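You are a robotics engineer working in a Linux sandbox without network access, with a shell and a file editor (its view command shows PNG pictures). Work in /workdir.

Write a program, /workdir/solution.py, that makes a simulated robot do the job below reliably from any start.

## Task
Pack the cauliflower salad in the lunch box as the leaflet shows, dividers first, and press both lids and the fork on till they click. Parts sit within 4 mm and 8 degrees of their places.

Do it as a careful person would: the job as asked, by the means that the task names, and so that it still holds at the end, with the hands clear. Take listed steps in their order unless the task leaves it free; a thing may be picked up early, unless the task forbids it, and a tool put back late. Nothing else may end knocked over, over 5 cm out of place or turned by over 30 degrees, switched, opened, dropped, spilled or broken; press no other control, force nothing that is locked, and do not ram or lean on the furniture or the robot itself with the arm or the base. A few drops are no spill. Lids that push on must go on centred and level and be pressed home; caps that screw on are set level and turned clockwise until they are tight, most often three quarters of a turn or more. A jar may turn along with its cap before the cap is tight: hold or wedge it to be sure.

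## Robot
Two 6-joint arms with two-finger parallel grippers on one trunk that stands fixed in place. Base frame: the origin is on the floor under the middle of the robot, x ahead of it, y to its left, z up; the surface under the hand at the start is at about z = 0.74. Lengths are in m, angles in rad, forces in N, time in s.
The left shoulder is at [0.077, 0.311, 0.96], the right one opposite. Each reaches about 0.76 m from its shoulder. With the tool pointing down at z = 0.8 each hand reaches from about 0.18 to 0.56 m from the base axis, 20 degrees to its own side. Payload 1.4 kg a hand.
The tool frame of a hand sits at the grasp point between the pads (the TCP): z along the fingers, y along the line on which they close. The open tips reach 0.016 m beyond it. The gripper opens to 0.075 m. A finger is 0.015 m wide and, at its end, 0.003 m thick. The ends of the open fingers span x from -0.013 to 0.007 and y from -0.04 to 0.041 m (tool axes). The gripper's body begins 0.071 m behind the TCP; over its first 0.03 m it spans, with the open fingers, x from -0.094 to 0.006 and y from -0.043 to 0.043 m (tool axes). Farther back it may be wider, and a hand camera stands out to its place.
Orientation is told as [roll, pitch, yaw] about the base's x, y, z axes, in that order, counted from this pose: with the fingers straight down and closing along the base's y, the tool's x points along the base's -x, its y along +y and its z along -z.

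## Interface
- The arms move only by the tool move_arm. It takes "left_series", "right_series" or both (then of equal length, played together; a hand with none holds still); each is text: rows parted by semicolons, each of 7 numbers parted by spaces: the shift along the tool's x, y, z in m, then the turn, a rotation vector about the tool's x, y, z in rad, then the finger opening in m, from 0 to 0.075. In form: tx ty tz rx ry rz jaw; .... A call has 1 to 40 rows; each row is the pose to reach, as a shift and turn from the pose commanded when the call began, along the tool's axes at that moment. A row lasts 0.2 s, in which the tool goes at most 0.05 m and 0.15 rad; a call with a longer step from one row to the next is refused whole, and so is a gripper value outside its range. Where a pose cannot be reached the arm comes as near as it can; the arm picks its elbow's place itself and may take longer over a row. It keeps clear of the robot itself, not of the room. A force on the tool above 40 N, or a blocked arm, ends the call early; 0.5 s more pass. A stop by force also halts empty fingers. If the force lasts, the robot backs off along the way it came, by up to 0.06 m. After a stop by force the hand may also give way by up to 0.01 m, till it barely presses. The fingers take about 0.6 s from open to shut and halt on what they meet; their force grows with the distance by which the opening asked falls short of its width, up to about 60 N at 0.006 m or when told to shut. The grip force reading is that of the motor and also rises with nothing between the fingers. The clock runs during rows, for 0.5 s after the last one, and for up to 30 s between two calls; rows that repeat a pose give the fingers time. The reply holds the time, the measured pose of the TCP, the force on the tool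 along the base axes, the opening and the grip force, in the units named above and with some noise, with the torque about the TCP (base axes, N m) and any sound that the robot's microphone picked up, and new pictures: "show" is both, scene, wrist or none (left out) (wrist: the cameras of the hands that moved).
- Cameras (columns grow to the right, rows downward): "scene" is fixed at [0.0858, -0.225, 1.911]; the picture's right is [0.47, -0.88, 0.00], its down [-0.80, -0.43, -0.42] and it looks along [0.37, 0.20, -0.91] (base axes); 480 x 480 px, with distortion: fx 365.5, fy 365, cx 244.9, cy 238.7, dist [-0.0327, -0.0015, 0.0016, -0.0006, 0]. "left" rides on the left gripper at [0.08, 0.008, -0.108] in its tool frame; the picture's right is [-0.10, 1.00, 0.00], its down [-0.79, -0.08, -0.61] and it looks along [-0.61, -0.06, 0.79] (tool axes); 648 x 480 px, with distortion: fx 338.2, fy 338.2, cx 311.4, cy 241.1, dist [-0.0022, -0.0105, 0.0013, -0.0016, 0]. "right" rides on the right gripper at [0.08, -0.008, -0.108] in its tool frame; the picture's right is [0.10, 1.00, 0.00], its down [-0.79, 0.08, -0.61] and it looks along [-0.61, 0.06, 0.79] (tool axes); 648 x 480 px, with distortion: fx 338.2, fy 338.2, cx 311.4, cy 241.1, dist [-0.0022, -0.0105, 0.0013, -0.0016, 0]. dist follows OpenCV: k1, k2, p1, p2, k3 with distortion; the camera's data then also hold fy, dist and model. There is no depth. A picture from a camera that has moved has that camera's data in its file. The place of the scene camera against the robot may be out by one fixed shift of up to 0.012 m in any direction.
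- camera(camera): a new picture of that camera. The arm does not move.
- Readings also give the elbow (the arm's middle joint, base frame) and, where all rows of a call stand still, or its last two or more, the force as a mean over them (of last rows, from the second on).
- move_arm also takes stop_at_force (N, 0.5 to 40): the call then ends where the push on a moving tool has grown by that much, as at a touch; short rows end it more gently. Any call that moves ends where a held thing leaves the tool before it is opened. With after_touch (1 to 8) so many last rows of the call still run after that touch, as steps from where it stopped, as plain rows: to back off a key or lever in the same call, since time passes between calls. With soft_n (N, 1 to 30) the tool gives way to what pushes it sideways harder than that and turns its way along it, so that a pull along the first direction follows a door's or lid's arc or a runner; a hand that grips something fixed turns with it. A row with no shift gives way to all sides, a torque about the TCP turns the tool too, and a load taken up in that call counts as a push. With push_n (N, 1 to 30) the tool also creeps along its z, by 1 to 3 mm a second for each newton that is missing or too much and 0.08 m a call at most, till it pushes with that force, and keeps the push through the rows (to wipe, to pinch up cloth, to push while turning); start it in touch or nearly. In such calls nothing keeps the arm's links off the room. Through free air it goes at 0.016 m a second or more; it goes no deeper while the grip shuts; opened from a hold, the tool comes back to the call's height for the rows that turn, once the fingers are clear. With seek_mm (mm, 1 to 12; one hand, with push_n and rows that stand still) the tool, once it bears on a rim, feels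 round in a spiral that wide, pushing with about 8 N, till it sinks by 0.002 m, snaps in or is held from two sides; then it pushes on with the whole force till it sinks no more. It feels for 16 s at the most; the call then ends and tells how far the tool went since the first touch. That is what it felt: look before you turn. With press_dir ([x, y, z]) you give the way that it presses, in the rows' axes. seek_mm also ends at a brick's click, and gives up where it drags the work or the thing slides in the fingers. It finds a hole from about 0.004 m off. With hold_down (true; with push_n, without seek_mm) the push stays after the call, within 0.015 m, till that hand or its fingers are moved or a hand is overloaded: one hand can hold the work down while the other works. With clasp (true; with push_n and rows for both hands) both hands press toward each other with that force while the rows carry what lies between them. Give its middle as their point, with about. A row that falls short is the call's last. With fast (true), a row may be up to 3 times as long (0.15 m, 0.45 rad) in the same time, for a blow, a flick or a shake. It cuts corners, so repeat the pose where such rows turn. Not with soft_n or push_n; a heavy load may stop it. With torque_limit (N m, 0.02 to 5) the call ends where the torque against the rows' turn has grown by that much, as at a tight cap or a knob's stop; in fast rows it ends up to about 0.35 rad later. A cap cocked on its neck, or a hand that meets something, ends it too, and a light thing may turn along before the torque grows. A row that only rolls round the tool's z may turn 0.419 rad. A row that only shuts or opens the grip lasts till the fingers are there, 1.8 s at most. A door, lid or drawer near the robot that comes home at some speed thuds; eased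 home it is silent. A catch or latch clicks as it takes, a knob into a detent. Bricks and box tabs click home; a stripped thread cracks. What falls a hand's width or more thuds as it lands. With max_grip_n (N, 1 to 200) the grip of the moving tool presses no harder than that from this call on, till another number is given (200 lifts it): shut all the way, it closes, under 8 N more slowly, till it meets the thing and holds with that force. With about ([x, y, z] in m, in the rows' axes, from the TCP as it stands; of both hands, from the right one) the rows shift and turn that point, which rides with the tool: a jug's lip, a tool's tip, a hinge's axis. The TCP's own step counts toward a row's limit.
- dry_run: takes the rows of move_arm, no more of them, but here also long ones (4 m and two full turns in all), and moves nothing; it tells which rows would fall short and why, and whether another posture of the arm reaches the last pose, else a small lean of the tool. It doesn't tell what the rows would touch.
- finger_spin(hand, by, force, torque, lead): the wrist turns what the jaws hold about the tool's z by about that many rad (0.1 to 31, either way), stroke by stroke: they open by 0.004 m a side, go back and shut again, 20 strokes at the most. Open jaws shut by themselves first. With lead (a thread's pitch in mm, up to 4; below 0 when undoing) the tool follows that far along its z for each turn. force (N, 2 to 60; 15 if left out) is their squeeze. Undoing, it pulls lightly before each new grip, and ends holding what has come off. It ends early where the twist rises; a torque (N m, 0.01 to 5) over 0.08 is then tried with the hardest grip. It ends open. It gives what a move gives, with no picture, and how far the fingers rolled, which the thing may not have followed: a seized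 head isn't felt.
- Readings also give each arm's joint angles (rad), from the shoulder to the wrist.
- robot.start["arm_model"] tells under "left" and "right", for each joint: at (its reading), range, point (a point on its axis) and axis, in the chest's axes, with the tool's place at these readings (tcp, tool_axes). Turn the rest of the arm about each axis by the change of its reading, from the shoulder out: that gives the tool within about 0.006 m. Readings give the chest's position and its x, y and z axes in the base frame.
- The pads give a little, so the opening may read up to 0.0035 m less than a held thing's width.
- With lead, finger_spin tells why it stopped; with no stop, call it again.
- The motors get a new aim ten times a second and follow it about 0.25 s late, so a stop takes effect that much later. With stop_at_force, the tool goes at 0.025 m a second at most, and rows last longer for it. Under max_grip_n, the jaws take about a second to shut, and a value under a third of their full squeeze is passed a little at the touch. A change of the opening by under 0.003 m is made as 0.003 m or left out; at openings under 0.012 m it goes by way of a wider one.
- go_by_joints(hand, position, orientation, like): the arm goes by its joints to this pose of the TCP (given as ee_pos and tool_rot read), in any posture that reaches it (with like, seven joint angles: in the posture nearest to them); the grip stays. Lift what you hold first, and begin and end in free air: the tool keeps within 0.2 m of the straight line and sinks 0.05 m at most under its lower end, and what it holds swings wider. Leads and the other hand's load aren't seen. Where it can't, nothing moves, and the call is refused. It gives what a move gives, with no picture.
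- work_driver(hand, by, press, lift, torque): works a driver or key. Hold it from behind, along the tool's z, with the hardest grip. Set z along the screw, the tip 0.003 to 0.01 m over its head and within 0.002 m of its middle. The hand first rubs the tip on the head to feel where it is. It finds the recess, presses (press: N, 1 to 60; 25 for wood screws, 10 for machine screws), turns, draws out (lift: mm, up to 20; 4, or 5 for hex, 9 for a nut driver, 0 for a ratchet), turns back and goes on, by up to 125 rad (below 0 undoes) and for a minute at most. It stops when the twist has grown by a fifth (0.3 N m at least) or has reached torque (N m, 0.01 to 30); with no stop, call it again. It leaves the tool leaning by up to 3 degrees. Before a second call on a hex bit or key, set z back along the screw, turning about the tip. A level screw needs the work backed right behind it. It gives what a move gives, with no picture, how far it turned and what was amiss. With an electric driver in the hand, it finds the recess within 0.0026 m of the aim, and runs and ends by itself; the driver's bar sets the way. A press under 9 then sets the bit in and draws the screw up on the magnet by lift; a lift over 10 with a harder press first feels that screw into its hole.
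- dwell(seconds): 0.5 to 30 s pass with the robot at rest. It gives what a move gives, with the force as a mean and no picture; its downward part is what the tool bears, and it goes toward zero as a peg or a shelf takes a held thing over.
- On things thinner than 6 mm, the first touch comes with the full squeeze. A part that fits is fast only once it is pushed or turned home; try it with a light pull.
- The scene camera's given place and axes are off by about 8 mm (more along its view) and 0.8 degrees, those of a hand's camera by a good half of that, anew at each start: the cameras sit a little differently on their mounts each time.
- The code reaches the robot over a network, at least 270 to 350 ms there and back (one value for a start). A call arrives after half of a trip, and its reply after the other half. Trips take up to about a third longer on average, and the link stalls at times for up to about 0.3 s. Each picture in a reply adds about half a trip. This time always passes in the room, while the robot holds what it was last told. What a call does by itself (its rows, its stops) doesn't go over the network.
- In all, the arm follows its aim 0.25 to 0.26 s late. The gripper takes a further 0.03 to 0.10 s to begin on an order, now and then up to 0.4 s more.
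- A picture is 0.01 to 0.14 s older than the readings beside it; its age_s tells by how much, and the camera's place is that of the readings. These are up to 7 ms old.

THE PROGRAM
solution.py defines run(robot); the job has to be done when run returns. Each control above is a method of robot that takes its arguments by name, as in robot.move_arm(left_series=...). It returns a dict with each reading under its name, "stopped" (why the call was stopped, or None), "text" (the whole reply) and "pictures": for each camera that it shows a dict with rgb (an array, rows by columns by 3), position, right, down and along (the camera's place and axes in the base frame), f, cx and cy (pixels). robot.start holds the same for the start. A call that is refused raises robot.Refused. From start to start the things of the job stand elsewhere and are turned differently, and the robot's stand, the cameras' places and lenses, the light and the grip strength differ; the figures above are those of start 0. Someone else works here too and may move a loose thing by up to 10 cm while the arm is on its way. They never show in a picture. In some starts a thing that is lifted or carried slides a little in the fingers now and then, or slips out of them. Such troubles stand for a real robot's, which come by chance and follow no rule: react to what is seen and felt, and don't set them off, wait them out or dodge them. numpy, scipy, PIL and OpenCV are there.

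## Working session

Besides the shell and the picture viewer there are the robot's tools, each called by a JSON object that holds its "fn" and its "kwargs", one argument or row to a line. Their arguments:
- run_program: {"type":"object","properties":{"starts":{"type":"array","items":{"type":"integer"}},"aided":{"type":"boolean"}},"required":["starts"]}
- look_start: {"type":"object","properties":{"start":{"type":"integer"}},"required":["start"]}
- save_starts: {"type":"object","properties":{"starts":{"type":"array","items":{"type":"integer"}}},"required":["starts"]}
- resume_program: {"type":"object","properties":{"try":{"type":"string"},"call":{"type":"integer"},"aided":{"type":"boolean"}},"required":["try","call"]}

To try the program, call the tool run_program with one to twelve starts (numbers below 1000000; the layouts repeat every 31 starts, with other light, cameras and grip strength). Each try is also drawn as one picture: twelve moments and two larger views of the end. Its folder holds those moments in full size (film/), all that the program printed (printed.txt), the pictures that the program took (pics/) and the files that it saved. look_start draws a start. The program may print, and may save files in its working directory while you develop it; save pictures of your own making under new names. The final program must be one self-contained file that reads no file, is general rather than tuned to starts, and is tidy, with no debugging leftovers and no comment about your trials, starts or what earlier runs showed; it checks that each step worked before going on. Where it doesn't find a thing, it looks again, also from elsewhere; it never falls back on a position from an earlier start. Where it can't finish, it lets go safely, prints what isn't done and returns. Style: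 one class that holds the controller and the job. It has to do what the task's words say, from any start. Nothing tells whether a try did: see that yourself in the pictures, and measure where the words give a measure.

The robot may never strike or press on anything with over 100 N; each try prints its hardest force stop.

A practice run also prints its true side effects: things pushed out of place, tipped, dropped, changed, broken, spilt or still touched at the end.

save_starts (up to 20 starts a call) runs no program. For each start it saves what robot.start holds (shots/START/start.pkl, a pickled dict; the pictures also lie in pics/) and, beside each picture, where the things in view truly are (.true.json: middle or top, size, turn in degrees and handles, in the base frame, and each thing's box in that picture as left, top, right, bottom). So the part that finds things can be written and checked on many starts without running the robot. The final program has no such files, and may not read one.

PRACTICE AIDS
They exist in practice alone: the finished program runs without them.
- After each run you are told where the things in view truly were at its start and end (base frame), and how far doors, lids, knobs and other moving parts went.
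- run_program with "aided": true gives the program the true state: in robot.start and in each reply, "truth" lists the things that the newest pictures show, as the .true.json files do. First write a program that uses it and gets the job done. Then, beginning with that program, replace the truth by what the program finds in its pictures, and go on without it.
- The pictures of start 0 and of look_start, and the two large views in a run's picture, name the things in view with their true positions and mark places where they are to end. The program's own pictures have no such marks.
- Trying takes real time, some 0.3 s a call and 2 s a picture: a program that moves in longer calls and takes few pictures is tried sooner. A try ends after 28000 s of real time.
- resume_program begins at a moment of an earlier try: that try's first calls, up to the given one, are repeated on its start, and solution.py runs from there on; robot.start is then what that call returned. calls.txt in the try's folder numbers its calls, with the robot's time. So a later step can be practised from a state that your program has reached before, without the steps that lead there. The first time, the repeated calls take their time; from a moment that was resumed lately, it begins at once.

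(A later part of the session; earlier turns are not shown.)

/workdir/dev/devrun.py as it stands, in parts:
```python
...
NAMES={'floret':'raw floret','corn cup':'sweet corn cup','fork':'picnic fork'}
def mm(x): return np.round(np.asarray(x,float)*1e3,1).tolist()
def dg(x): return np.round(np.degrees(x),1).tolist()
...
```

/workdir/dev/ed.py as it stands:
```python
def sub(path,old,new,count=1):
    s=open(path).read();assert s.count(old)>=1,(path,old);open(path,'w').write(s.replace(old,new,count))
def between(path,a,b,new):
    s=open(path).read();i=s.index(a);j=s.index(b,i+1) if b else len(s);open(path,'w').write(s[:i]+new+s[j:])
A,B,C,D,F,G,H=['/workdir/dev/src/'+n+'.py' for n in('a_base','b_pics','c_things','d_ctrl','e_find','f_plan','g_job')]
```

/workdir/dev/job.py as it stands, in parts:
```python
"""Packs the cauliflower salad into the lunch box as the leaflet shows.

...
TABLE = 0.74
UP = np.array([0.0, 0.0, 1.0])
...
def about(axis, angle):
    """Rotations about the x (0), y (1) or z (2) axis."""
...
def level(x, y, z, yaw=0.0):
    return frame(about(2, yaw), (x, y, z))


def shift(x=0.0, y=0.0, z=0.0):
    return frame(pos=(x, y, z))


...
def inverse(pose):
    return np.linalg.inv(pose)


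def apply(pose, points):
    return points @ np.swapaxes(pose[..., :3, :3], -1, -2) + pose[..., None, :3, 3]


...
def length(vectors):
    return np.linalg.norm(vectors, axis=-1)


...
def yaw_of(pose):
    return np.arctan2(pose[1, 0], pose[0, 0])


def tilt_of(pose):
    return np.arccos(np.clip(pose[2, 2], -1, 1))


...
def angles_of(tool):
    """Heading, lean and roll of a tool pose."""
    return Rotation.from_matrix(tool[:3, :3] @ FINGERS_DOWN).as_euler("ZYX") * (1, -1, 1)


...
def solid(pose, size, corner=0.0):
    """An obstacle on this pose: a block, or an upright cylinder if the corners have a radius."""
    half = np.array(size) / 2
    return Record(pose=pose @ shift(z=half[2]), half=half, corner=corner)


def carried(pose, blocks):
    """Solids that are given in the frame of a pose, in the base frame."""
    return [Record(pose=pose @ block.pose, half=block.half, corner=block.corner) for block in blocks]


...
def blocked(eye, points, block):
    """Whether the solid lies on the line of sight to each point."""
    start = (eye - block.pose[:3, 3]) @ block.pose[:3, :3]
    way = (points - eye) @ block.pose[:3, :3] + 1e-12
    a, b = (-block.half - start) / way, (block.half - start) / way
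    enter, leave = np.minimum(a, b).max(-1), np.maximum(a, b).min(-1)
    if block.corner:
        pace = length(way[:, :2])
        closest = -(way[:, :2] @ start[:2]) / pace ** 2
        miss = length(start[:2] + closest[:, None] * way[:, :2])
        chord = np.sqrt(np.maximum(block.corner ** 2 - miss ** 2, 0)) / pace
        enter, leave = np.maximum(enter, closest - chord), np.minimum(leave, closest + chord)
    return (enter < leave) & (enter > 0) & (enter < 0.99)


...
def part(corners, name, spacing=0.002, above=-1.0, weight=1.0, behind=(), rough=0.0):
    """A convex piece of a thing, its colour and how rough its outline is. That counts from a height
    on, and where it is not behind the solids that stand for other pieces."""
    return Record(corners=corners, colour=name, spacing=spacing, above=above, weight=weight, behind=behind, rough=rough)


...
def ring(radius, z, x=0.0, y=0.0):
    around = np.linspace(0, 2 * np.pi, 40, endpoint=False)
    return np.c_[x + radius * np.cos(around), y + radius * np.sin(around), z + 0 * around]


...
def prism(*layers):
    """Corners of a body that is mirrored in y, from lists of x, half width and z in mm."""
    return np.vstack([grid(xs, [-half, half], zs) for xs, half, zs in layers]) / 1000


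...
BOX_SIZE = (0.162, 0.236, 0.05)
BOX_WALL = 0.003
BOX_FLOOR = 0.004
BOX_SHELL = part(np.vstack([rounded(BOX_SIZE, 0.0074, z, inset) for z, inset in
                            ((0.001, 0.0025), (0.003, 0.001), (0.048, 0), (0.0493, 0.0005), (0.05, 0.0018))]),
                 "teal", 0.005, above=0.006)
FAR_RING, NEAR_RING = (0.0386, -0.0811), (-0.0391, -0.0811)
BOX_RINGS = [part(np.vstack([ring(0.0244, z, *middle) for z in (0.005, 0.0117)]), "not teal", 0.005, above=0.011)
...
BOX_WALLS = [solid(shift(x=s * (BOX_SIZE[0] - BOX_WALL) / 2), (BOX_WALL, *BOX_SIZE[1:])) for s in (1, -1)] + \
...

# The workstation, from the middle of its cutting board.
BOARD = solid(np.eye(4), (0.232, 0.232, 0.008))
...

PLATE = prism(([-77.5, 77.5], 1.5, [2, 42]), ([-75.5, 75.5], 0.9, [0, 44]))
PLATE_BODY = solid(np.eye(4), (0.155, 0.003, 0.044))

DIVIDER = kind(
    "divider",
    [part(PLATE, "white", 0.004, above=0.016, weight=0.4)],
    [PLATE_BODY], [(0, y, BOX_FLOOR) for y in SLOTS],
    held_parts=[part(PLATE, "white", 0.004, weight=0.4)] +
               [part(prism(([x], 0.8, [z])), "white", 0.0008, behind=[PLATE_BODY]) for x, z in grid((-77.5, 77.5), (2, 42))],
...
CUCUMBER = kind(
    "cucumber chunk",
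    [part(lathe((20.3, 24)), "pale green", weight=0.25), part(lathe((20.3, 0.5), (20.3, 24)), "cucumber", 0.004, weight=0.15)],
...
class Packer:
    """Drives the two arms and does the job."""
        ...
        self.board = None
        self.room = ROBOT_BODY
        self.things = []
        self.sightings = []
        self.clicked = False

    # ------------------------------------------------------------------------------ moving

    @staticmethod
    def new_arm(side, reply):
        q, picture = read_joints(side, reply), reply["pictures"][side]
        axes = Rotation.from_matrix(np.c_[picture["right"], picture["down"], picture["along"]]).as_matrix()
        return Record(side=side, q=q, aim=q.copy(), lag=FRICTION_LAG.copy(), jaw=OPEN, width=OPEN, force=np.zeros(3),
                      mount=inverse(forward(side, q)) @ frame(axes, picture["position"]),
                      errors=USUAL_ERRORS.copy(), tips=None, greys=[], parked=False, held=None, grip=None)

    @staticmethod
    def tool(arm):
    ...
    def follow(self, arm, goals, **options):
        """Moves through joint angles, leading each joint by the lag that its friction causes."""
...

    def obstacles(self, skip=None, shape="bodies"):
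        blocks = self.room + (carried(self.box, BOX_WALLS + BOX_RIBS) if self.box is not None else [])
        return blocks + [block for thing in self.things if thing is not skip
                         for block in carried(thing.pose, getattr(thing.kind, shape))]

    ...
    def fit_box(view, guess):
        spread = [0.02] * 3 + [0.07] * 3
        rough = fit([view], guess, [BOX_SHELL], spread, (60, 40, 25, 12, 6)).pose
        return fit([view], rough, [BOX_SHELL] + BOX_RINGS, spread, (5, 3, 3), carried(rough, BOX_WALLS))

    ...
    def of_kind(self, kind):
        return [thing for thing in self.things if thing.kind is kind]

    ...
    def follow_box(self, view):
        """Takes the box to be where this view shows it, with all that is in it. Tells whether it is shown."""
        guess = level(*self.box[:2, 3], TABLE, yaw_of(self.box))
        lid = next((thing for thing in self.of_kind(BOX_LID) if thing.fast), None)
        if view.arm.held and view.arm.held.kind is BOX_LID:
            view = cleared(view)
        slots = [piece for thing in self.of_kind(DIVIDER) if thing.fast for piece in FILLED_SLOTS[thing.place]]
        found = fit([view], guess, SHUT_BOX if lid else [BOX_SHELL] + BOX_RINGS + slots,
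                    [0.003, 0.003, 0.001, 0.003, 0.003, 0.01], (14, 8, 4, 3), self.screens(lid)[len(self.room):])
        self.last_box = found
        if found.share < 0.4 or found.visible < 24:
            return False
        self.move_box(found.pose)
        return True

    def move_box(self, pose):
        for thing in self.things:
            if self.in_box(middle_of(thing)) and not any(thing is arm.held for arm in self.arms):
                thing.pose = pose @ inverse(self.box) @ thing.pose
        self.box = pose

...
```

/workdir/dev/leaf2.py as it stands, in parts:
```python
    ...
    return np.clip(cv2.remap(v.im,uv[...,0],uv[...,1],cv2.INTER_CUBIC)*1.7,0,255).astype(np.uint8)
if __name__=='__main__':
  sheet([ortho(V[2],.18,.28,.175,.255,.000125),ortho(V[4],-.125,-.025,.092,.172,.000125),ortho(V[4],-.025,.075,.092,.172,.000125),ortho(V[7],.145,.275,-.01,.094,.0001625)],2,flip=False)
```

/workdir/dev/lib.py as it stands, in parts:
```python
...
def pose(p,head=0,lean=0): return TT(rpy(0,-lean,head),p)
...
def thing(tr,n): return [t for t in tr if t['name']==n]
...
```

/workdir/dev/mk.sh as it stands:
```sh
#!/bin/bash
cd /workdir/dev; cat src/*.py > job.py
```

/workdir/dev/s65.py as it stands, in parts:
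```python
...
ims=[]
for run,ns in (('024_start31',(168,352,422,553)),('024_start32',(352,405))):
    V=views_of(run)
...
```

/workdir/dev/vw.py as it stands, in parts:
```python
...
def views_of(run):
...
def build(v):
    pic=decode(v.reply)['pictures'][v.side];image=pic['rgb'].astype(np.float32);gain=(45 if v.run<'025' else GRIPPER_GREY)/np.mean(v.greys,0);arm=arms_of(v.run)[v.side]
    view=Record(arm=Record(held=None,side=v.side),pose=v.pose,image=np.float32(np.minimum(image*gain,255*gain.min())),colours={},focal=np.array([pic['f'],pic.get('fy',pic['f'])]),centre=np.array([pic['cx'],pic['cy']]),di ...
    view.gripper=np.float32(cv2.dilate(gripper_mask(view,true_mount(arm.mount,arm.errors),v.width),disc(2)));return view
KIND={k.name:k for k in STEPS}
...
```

View /workdir/dev/a.png

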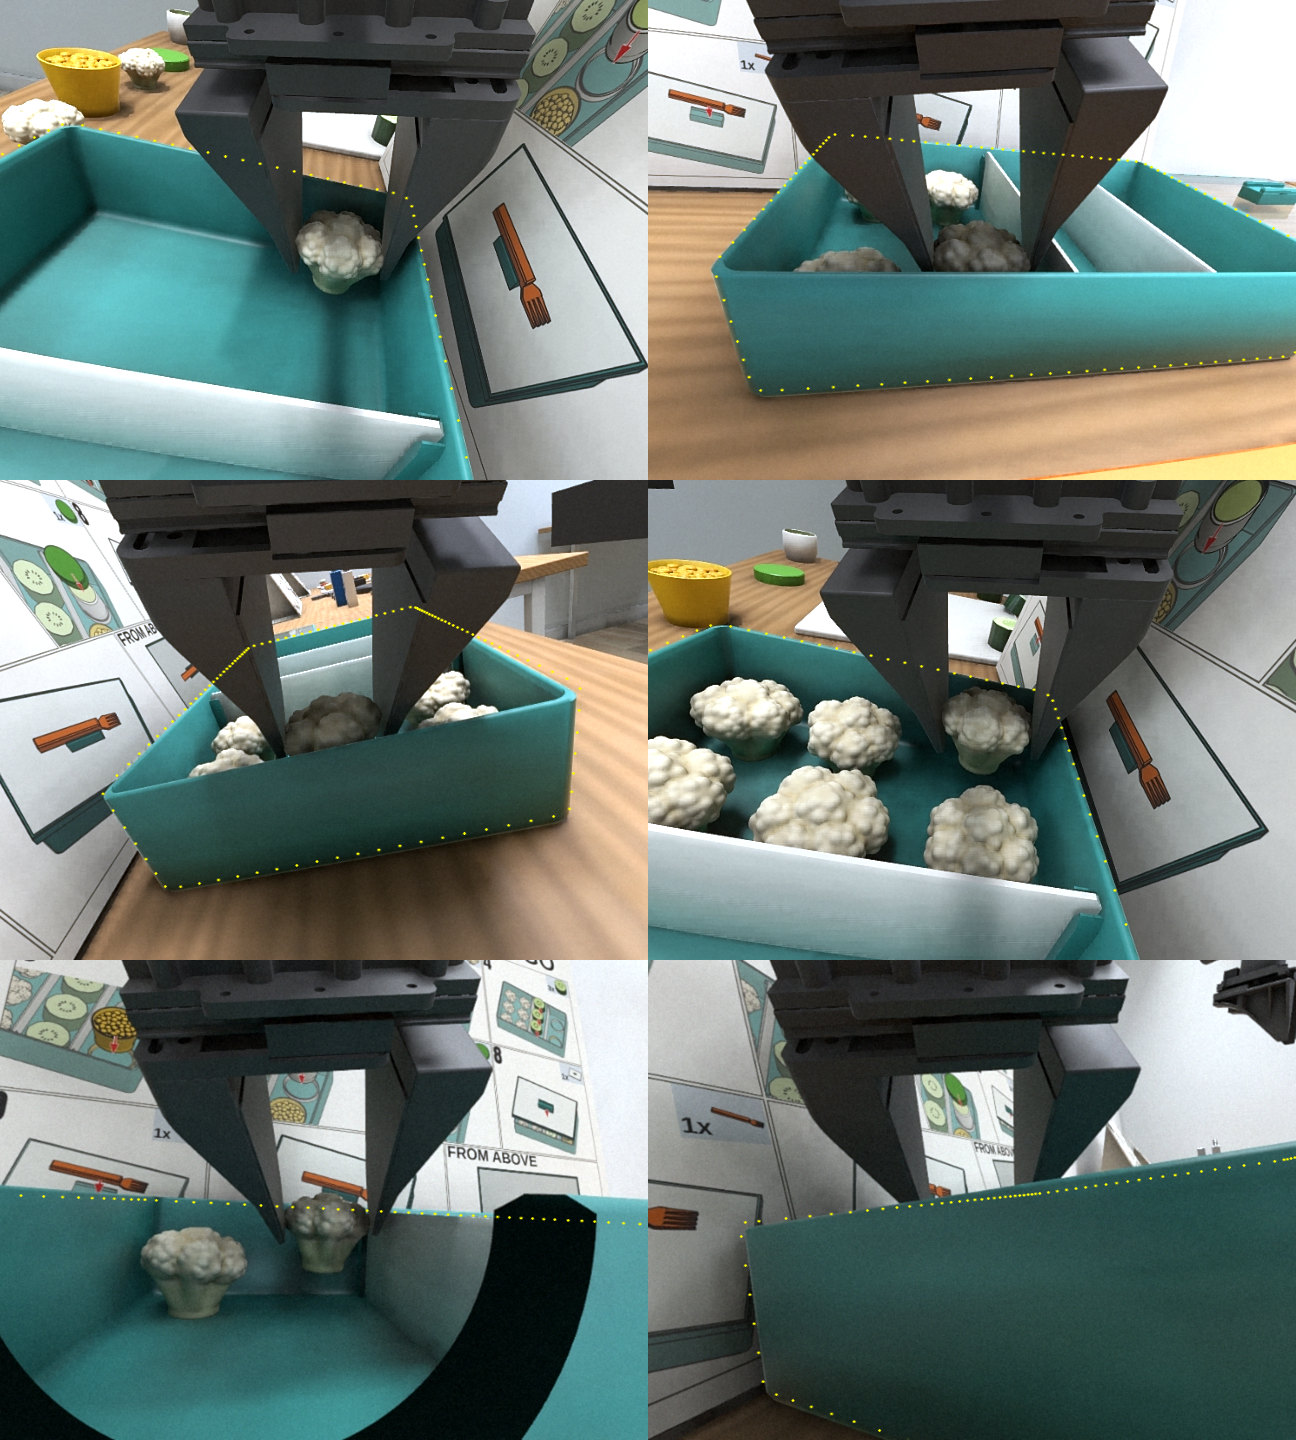

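```bash
cd /workdir/dev && cat > s66.py <<'E'
from vw import *
import job
def evaluate(follow,verbose=False,runs=('024_start31','024_start32')):
  out=[]
  for run in runs:
    for v,view,held,tc,tb in data(run):
        p=Packer.__new__(Packer);p.room=[];p.arms=[];p.box=v.box
        p.things=[Record(kind=KIND[k],pose=P,place=pl,fast=k=='divider' and pl is not None) for k,P,pl,h in v.things]
        # start from the true box plus the arm's own error guess of zero
        p.move_box(level(*tb[:2],TABLE,yaw_of(v.box)));p.things[[t[3] for t in v.things].index(True)].pose=held[1]
        ok=follow(p,view);f=p.last_box
        mid=apply(held[1],UP[None]*KIND[held[0]].height/2)[0]
        h=angles_of(v.tool);Q=about(2,-h[0])
        # error of the box at the floret's place
        own=apply(inverse(f.pose),mid[None])[0];true=about(2,-yaw_of(f.pose))@(tc-tb)
        e=Q@about(2,yaw_of(f.pose))@(own-true)*1e3;blind=Q@(mid-tc)*1e3
        out.append((*e,*blind,ok,np.degrees(h[1]),f.visible,f.share))
        if verbose: print(run[-2:],v.n,held[0][:4],dg(h),'rel',e.round(1),'blind',blind.round(1),'vis',f.visible,'sh%.2f'%f.share,'z',mm(f.pose[2,3]-TABLE),'tilt',dg(tilt_of(f.pose)))
  o=np.array(out);g=(o[:,6]>0)&(o[:,7]<42)
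  print('n',len(o),'ok',g.sum(),'rms rel',np.sqrt((o[g,:3]**2).mean(0)).round(2),'mean',o[g,:3].mean(0).round(2),'blind',np.sqrt((o[g,3:6]**2).mean(0)).round(2),'max',np.abs(o[g,:2]).max(0).round(1),'vis',np.median(o[g,8]),'share',np.percentile(o[g,9],[5,50]).round(2))
_D={}
def data(run):
    if run not in _D:
        D=[]
        for v in views_of(run):
            held=[t for t in v.things if t[3]]
            if not held or held[0][0] not in('floret','cucumber chunk') or held[0][1][2,3]>TABLE+.035 or not (np.abs(apply(inverse(v.box),held[0][1][None,:3,3])[0,:2])<(.08,.118)).all(): continue
            T=v.reply['truth'];b=[t for t in T if t['name']=='lunch box'];c=[t for t in T if t['name']==NAMES.get(held[0][0],held[0][0])]
            if b and c: D.append((v,build(v),held[0],np.array(min(c,key=lambda t:length(t['centre']-held[0][1][:3,3]-(0,0,.014)))['centre']),np.array(b[0]['centre'])-(0,0,.025)))
        _D[run]=D
    return _D[run]
if __name__=='__main__': evaluate(Packer.follow_box,len(sys.argv)>1)
E
cd .. && OMP_NUM_THREADS=1 python dev/s66.py; cd dev; cat > e_.py <<'E'
from ed import *
sub(A,'''    a, b = (-block.half - start) / way, (block.half - start) / way
''','''    a, b = (-block.half - start) / way, (block.half - 0.001 * UP - start) / way
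''')
sub(A,'''    return (enter < leave) & (enter > 0) & (enter < 0.99)''','''    return (enter < leave) & (enter > 0) & (enter < 1 - 0.004 / length(way))''')
sub(A,'"""Whether the solid lies on the line of sight to each point."""','"""Whether the solid lies on the line of sight to each point, and not merely right at the point."""')
between(C,'FAR_RING, NEAR_RING','# The workstation','''BOX_WALLS = [solid(shift(x=s * (BOX_SIZE[0] - BOX_WALL) / 2), (BOX_WALL, *BOX_SIZE[1:])) for s in (1, -1)] + \\
            [solid(shift(y=s * (BOX_SIZE[1] - BOX_WALL) / 2), (BOX_SIZE[0], BOX_WALL, BOX_SIZE[2])) for s in (1, -1)]
FAR_RING, NEAR_RING = (0.0386, -0.0811), (-0.0391, -0.0811)
BOX_RINGS = [part(np.vstack([ring(0.0244, z, *middle) for z in (0.005, 0.0117)]), "not teal", 0.005, above=0.011, behind=BOX_WALLS)
             for middle in (FAR_RING, NEAR_RING)]
BOX_SOCKETS = [solid(shift(*middle), (0.0488, 0.0488, 0.0117), 0.0244) for middle in (FAR_RING, NEAR_RING)]
SLOTS = (0.0115, -0.046)
BOX_RIBS = [solid(shift(x, y), (0.006, 0.009, 0.044)) for x in (0.075, -0.075) for y in SLOTS]
PLATE = prism(([-77.5, 77.5], 1.5, [2, 42]), ([-75.5, 75.5], 0.9, [0, 44]))
PLATE_BODY = solid(np.eye(4), (0.155, 0.003, 0.044))
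FILLED_SLOTS = [part(PLATE + (0, y, BOX_FLOOR), "white", 0.005, above=0.007, behind=BOX_WALLS + BOX_RIBS) for y in SLOTS]

''')
sub(C,'''PLATE = prism(([-77.5, 77.5], 1.5, [2, 42]), ([-75.5, 75.5], 0.9, [0, 44]))
PLATE_BODY = solid(np.eye(4), (0.155, 0.003, 0.044))

DIVIDER''','DIVIDER')
sub(D,'[BOX_SHELL] + BOX_RINGS, spread, (5, 3, 3), carried(rough, BOX_WALLS))','[BOX_SHELL] + BOX_RINGS, spread, (5, 3, 3))')
sub(F,'slots = [piece for thing in self.of_kind(DIVIDER) if thing.fast for piece in FILLED_SLOTS[thing.place]]','slots = [FILLED_SLOTS[thing.place] for thing in self.of_kind(DIVIDER) if thing.fast]')
sub(F,'(14, 8, 4, 3), self.screens(lid)[len(self.room):])','(14, 8, 4, 3), self.solids(lid, "screens"))')
between(D,'    def obstacles(','    @staticmethod\n    def clearance','''    def solids(self, skip, shape):
        return [block for thing in self.things if thing is not skip for block in carried(thing.pose, getattr(thing.kind, shape))]

    def obstacles(self, skip=None):
        return self.room + (carried(self.box, BOX_WALLS + BOX_RIBS) if self.box is not None else []) + self.solids(skip, "bodies")

    def screens(self, skip=None):
        return self.room + carried(self.box, BOX_WALLS + BOX_RIBS + BOX_SOCKETS) + self.solids(skip, "screens")

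''')
E
python e_.py && ./mk.sh && cd .. && OMP_NUM_THREADS=1 python dev/s66.py v
```

```text
n 37 ok 34 rms rel [1.11 0.93 0.88] mean [0.19 0.45 0.41] blind [1.09 0.61 0.76] max [2.5 2.1] vis 81.5 share [0.54 0.73]
31 167 flor [85.5, 14.8, -11.6] rel [2.8 0.3 0.4] blind [ 1.5 -0.5 -0. ] vis 66 sh0.98 z -0.5 tilt 0.2
31 195 flor [84.6, 7.1, -11.1] rel [-1.2  0.1  1.4] blind [-1.9 -0.4  0.2] vis 96 sh0.88 z -1.0 tilt 0.4
31 199 flor [85.2, 7.0, -11.0] rel [-2.1  0.9  2. ] blind [-2.9  0.1  0.1] vis 88 sh0.92 z -1.7 tilt 0.6
31 316 flor [-50.3, -13.8, 0.7] rel [0.  1.1 0.2] blind [-0.   1.6 -0.2] vis 76 sh0.90 z -0.6 tilt 0.1
31 321 flor [-52.0, -14.7, -0.0] rel [-0.6  0.6  0. ] blind [-0.8  0.9 -0.1] vis 42 sh0.75 z -0.4 tilt 0.2
31 324 flor [-49.3, -14.6, 0.4] rel [-0.3  0.6 -0.1] blind [-0.5  0.  -0.2] vis 71 sh0.83 z -0.4 tilt 0.2
31 351 flor [-6.1, 23.0, -11.0] rel [0.6 1.8 0.9] blind [0.7 1.4 0.2] vis 107 sh0.98 z -0.4 tilt 0.3
31 384 flor [85.5, 14.4, 11.5] rel [-1.3 -1.   0.7] blind [-0.6  0.  -0.2] vis 87 sh0.73 z -0.7 tilt 0.2
31 389 flor [85.2, 14.5, 11.2] rel [-0.6 -0.5  1. ] blind [0.  0.4 0.1] vis 87 sh0.73 z -0.7 tilt 0.2
31 417 flor [-95.9, 28.4, 11.6] rel [ 3.   1.  -1.2] blind [ 1.8  0.7 -1.7] vis 107 sh0.81 z -0.3 tilt 0.2
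31 421 flor [-95.6, 28.4, 12.1] rel [ 2.8  0.4 -0.6] blind [ 1.5  0.1 -1.9] vis 103 sh0.80 z -1.3 tilt 0.2
31 456 flor [84.2, 21.6, 0.1] rel [ 1.6 -0.5  0.7] blind [1.2 0.5 0.8] vis 89 sh0.88 z -0.5 tilt 0.3
31 483 flor [85.2, 14.0, -0.5] rel [ 0.4 -0.9  0.7] blind [ 0.8 -0.2  0.1] vis 118 sh0.72 z -0.5 tilt 0.1
31 552 flor [82.1, 21.5, -11.8] rel [ 2.2 -0.2 -1.4] blind [ 1.2 -0.5 -1.6] vis 67 sh0.86 z -0.5 tilt 0.3
31 589 flor [82.1, 22.1, -0.4] rel [ 0.4 -0.1  0.4] blind [-0.6  0.7  0.2] vis 87 sh0.88 z -0.5 tilt 0.2
32 269 flor [-112.6, 8.6, 11.1] rel [0.2 0.8 0.2] blind [ 1.   0.6 -1. ] vis 56 sh0.72 z -1.2 tilt 0.1
32 351 flor [-5.1, 52.0, -12.1] rel [-4.   1.3  0.1] blind [-3.8  1.2  0.5] vis 58 sh0.62 z 0.7 tilt 0.3
32 402 flor [-61.6, 52.5, 4.8] rel [-7.  -1.1  0.3] blind [-7.5 -0.9  1.7] vis 77 sh0.13 z 1.3 tilt 0.1
32 438 flor [-61.6, 51.7, 12.0] rel [ 0.4 -0.2 -2.4] blind [ 0.2 -0.1 -1.1] vis 67 sh0.85 z 2.1 tilt 0.9
32 467 flor [-91.7, 22.2, -11.5] rel [0.8 0.2 0.1] blind [ 1.7  0.1 -0.5] vis 132 sh0.75 z -0.3 tilt 0.1
32 471 flor [-91.2, 21.8, -11.1] rel [0.9 0.3 0.1] blind [ 2.  -0.7 -0.2] vis 128 sh0.76 z -0.2 tilt 0.1
32 519 flor [44.2, -7.8, 0.8] rel [0.2 0.4 1.4] blind [-0.2  0.2 -0.2] vis 111 sh0.96 z -1.3 tilt 0.4
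32 524 flor [43.3, -7.3, 0.8] rel [ 0.  -0.2  1. ] blind [-0.1 -0.6  0.7] vis 107 sh0.93 z -0.1 tilt 0.4
32 529 flor [44.2, -7.0, 0.4] rel [ 0.2 -0.2  1.4] blind [ 0.  -0.2  0.7] vis 110 sh0.94 z -0.5 tilt 0.4
32 556 flor [-92.6, 14.1, 0.5] rel [-0.   0.7  1.2] blind [0.3 0.8 1.3] vis 75 sh0.76 z 0.5 tilt 0.3
32 561 flor [-91.5, 14.2, 0.8] rel [0.8 0.5 1.3] blind [0.7 0.6 1.6] vis 73 sh0.63 z 0.4 tilt 0.1
32 586 flor [-92.3, 37.2, 0.7] rel [-1.3 -0.7  0.8] blind [ 1.7 -1.1  0.3] vis 109 sh0.80 z -0.6 tilt 0.1
32 654 flor [-90.9, 15.6, 11.6] rel [ 0.2 -0.2  0.5] blind [0.3 0.4 0. ] vis 118 sh0.79 z -0.2 tilt 0.2
32 688 cucu [-81.7, 29.6, 12.1] rel [ 1.8  1.3 -0.8] blind [ 0.6  0.2 -0.7] vis 117 sh0.85 z 0.2 tilt 0.3
32 693 cucu [-81.2, 29.0, 11.7] rel [ 1.4  1.6 -0.5] blind [0.4 0.5 0. ] vis 118 sh0.84 z 0.5 tilt 0.2
32 697 cucu [-81.3, 28.4, 11.7] rel [ 1.4  0.4 -0.6] blind [ 0.5 -0.  -0.3] vis 118 sh0.79 z 0.2 tilt 0.1
32 731 cucu [-84.8, 25.1, -11.8] rel [-0.6  0.7  0.8] blind [-0.2  0.5  1.2] vis 107 sh0.91 z 0.3 tilt 0.3
32 736 cucu [-84.1, 24.6, -12.6] rel [-0.1  0.2  0.3] blind [0.4 0.3 0.5] vis 102 sh0.91 z 0.1 tilt 0.3
32 741 cucu [-84.5, 25.3, -11.6] rel [-0.9  0.1  0.2] blind [0.1 0.3 0.7] vis 109 sh0.91 z 0.6 tilt 0.3
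32 779 cucu [-90.9, 26.8, 0.3] rel [ 0.4  0.5 -0.5] blind [ 0.9  0.4 -0.5] vis 123 sh0.86 z -0.0 tilt 0.3
32 782 cucu [-91.1, 26.5, -0.2] rel [ 0.  -0.1 -0. ] blind [ 0.6  0.1 -0.1] vis 120 sh0.87 z -0.2 tilt 0.2
32 784 cucu [-91.1, 26.1, -0.0] rel [ 0.1  0.5 -0.6] blind [ 1.4  0.8 -0.5] vis 120 sh0.86 z -0.1 tilt 0.5
n 37 ok 34 rms rel [1.26 0.71 0.85] mean [0.39 0.31 0.33] blind [1.09 0.61 0.76] max [3.  1.8] vis 107.0 share [0.72 0.85]
```

```bash
cd /workdir && ls dev | head -100 && wc -l dev/src/*.py dev/job.py && cat dev/mk.sh dev/ed.py
```

```text
__pycache__
a.png
b.png
ba0.02.pkl
ba1e-05.pkl
cal9.py
collect.py
data.py
devrun.py
e_.py
ed.py
harness.py
job.py
job_old.py
kin0.py
layouts.json
leaf.py
leaf2.py
leaf3.py
leaf4.py
leafplane.pkl
lib.py
mk.sh
plot.py
poses0.pkl
poses1.pkl
rp.py
s1.py
s10.py
s11.py
s12.py
s13.py
s14.py
s15.py
s16.py
s17.py
s18.py
s19.py
s2.py
s20.py
s21.py
s22.py
s23.py
s24.py
s25.py
s26.py
s27.py
s28.py
s29.py
s3.py
s30.py
s31.py
s32.py
s33.py
s34.py
s35.py
s36.py
s37.py
s38.py
s39.py
s4.py
s40.py
s41.py
s42.py
s43.py
s44.py
s45.py
s46.py
s47.py
s48.py
s49.py
s5.py
s50.py
s51.py
s52.py
s53.py
s54.py
s55.py
s56.py
s57.py
s58.py
s59.py
s6.py
s60.py
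s61.py
s62.py
s63.py
s64.py
s65.py
s66.py
s7.py
s8.py
s9.py
scenes0.png
scenes1.png
sight.pkl
sol_job.py
src
t1.py
t2.py
   291 dev/src/a_base.py
   273 dev/src/b_pics.py
   186 dev/src/c_things.py
   358 dev/src/d_ctrl.py
   170 dev/src/e_find.py
   248 dev/src/f_plan.py
   107 dev/src/g_job.py
  1633 dev/job.py
  3266 total
#!/bin/bash
cd /workdir/dev; cat src/*.py > job.py
def sub(path,old,new,count=1):
    s=open(path).read();assert s.count(old)>=1,(path,old);open(path,'w').write(s.replace(old,new,count))
def between(path,a,b,new):
    s=open(path).read();i=s.index(a);j=s.index(b,i+1) if b else len(s);open(path,'w').write(s[:i]+new+s[j:])
A,B,C,D,F,G,H=['/workdir/dev/src/'+n+'.py' for n in('a_base','b_pics','c_things','d_ctrl','e_find','f_plan','g_job')]
```

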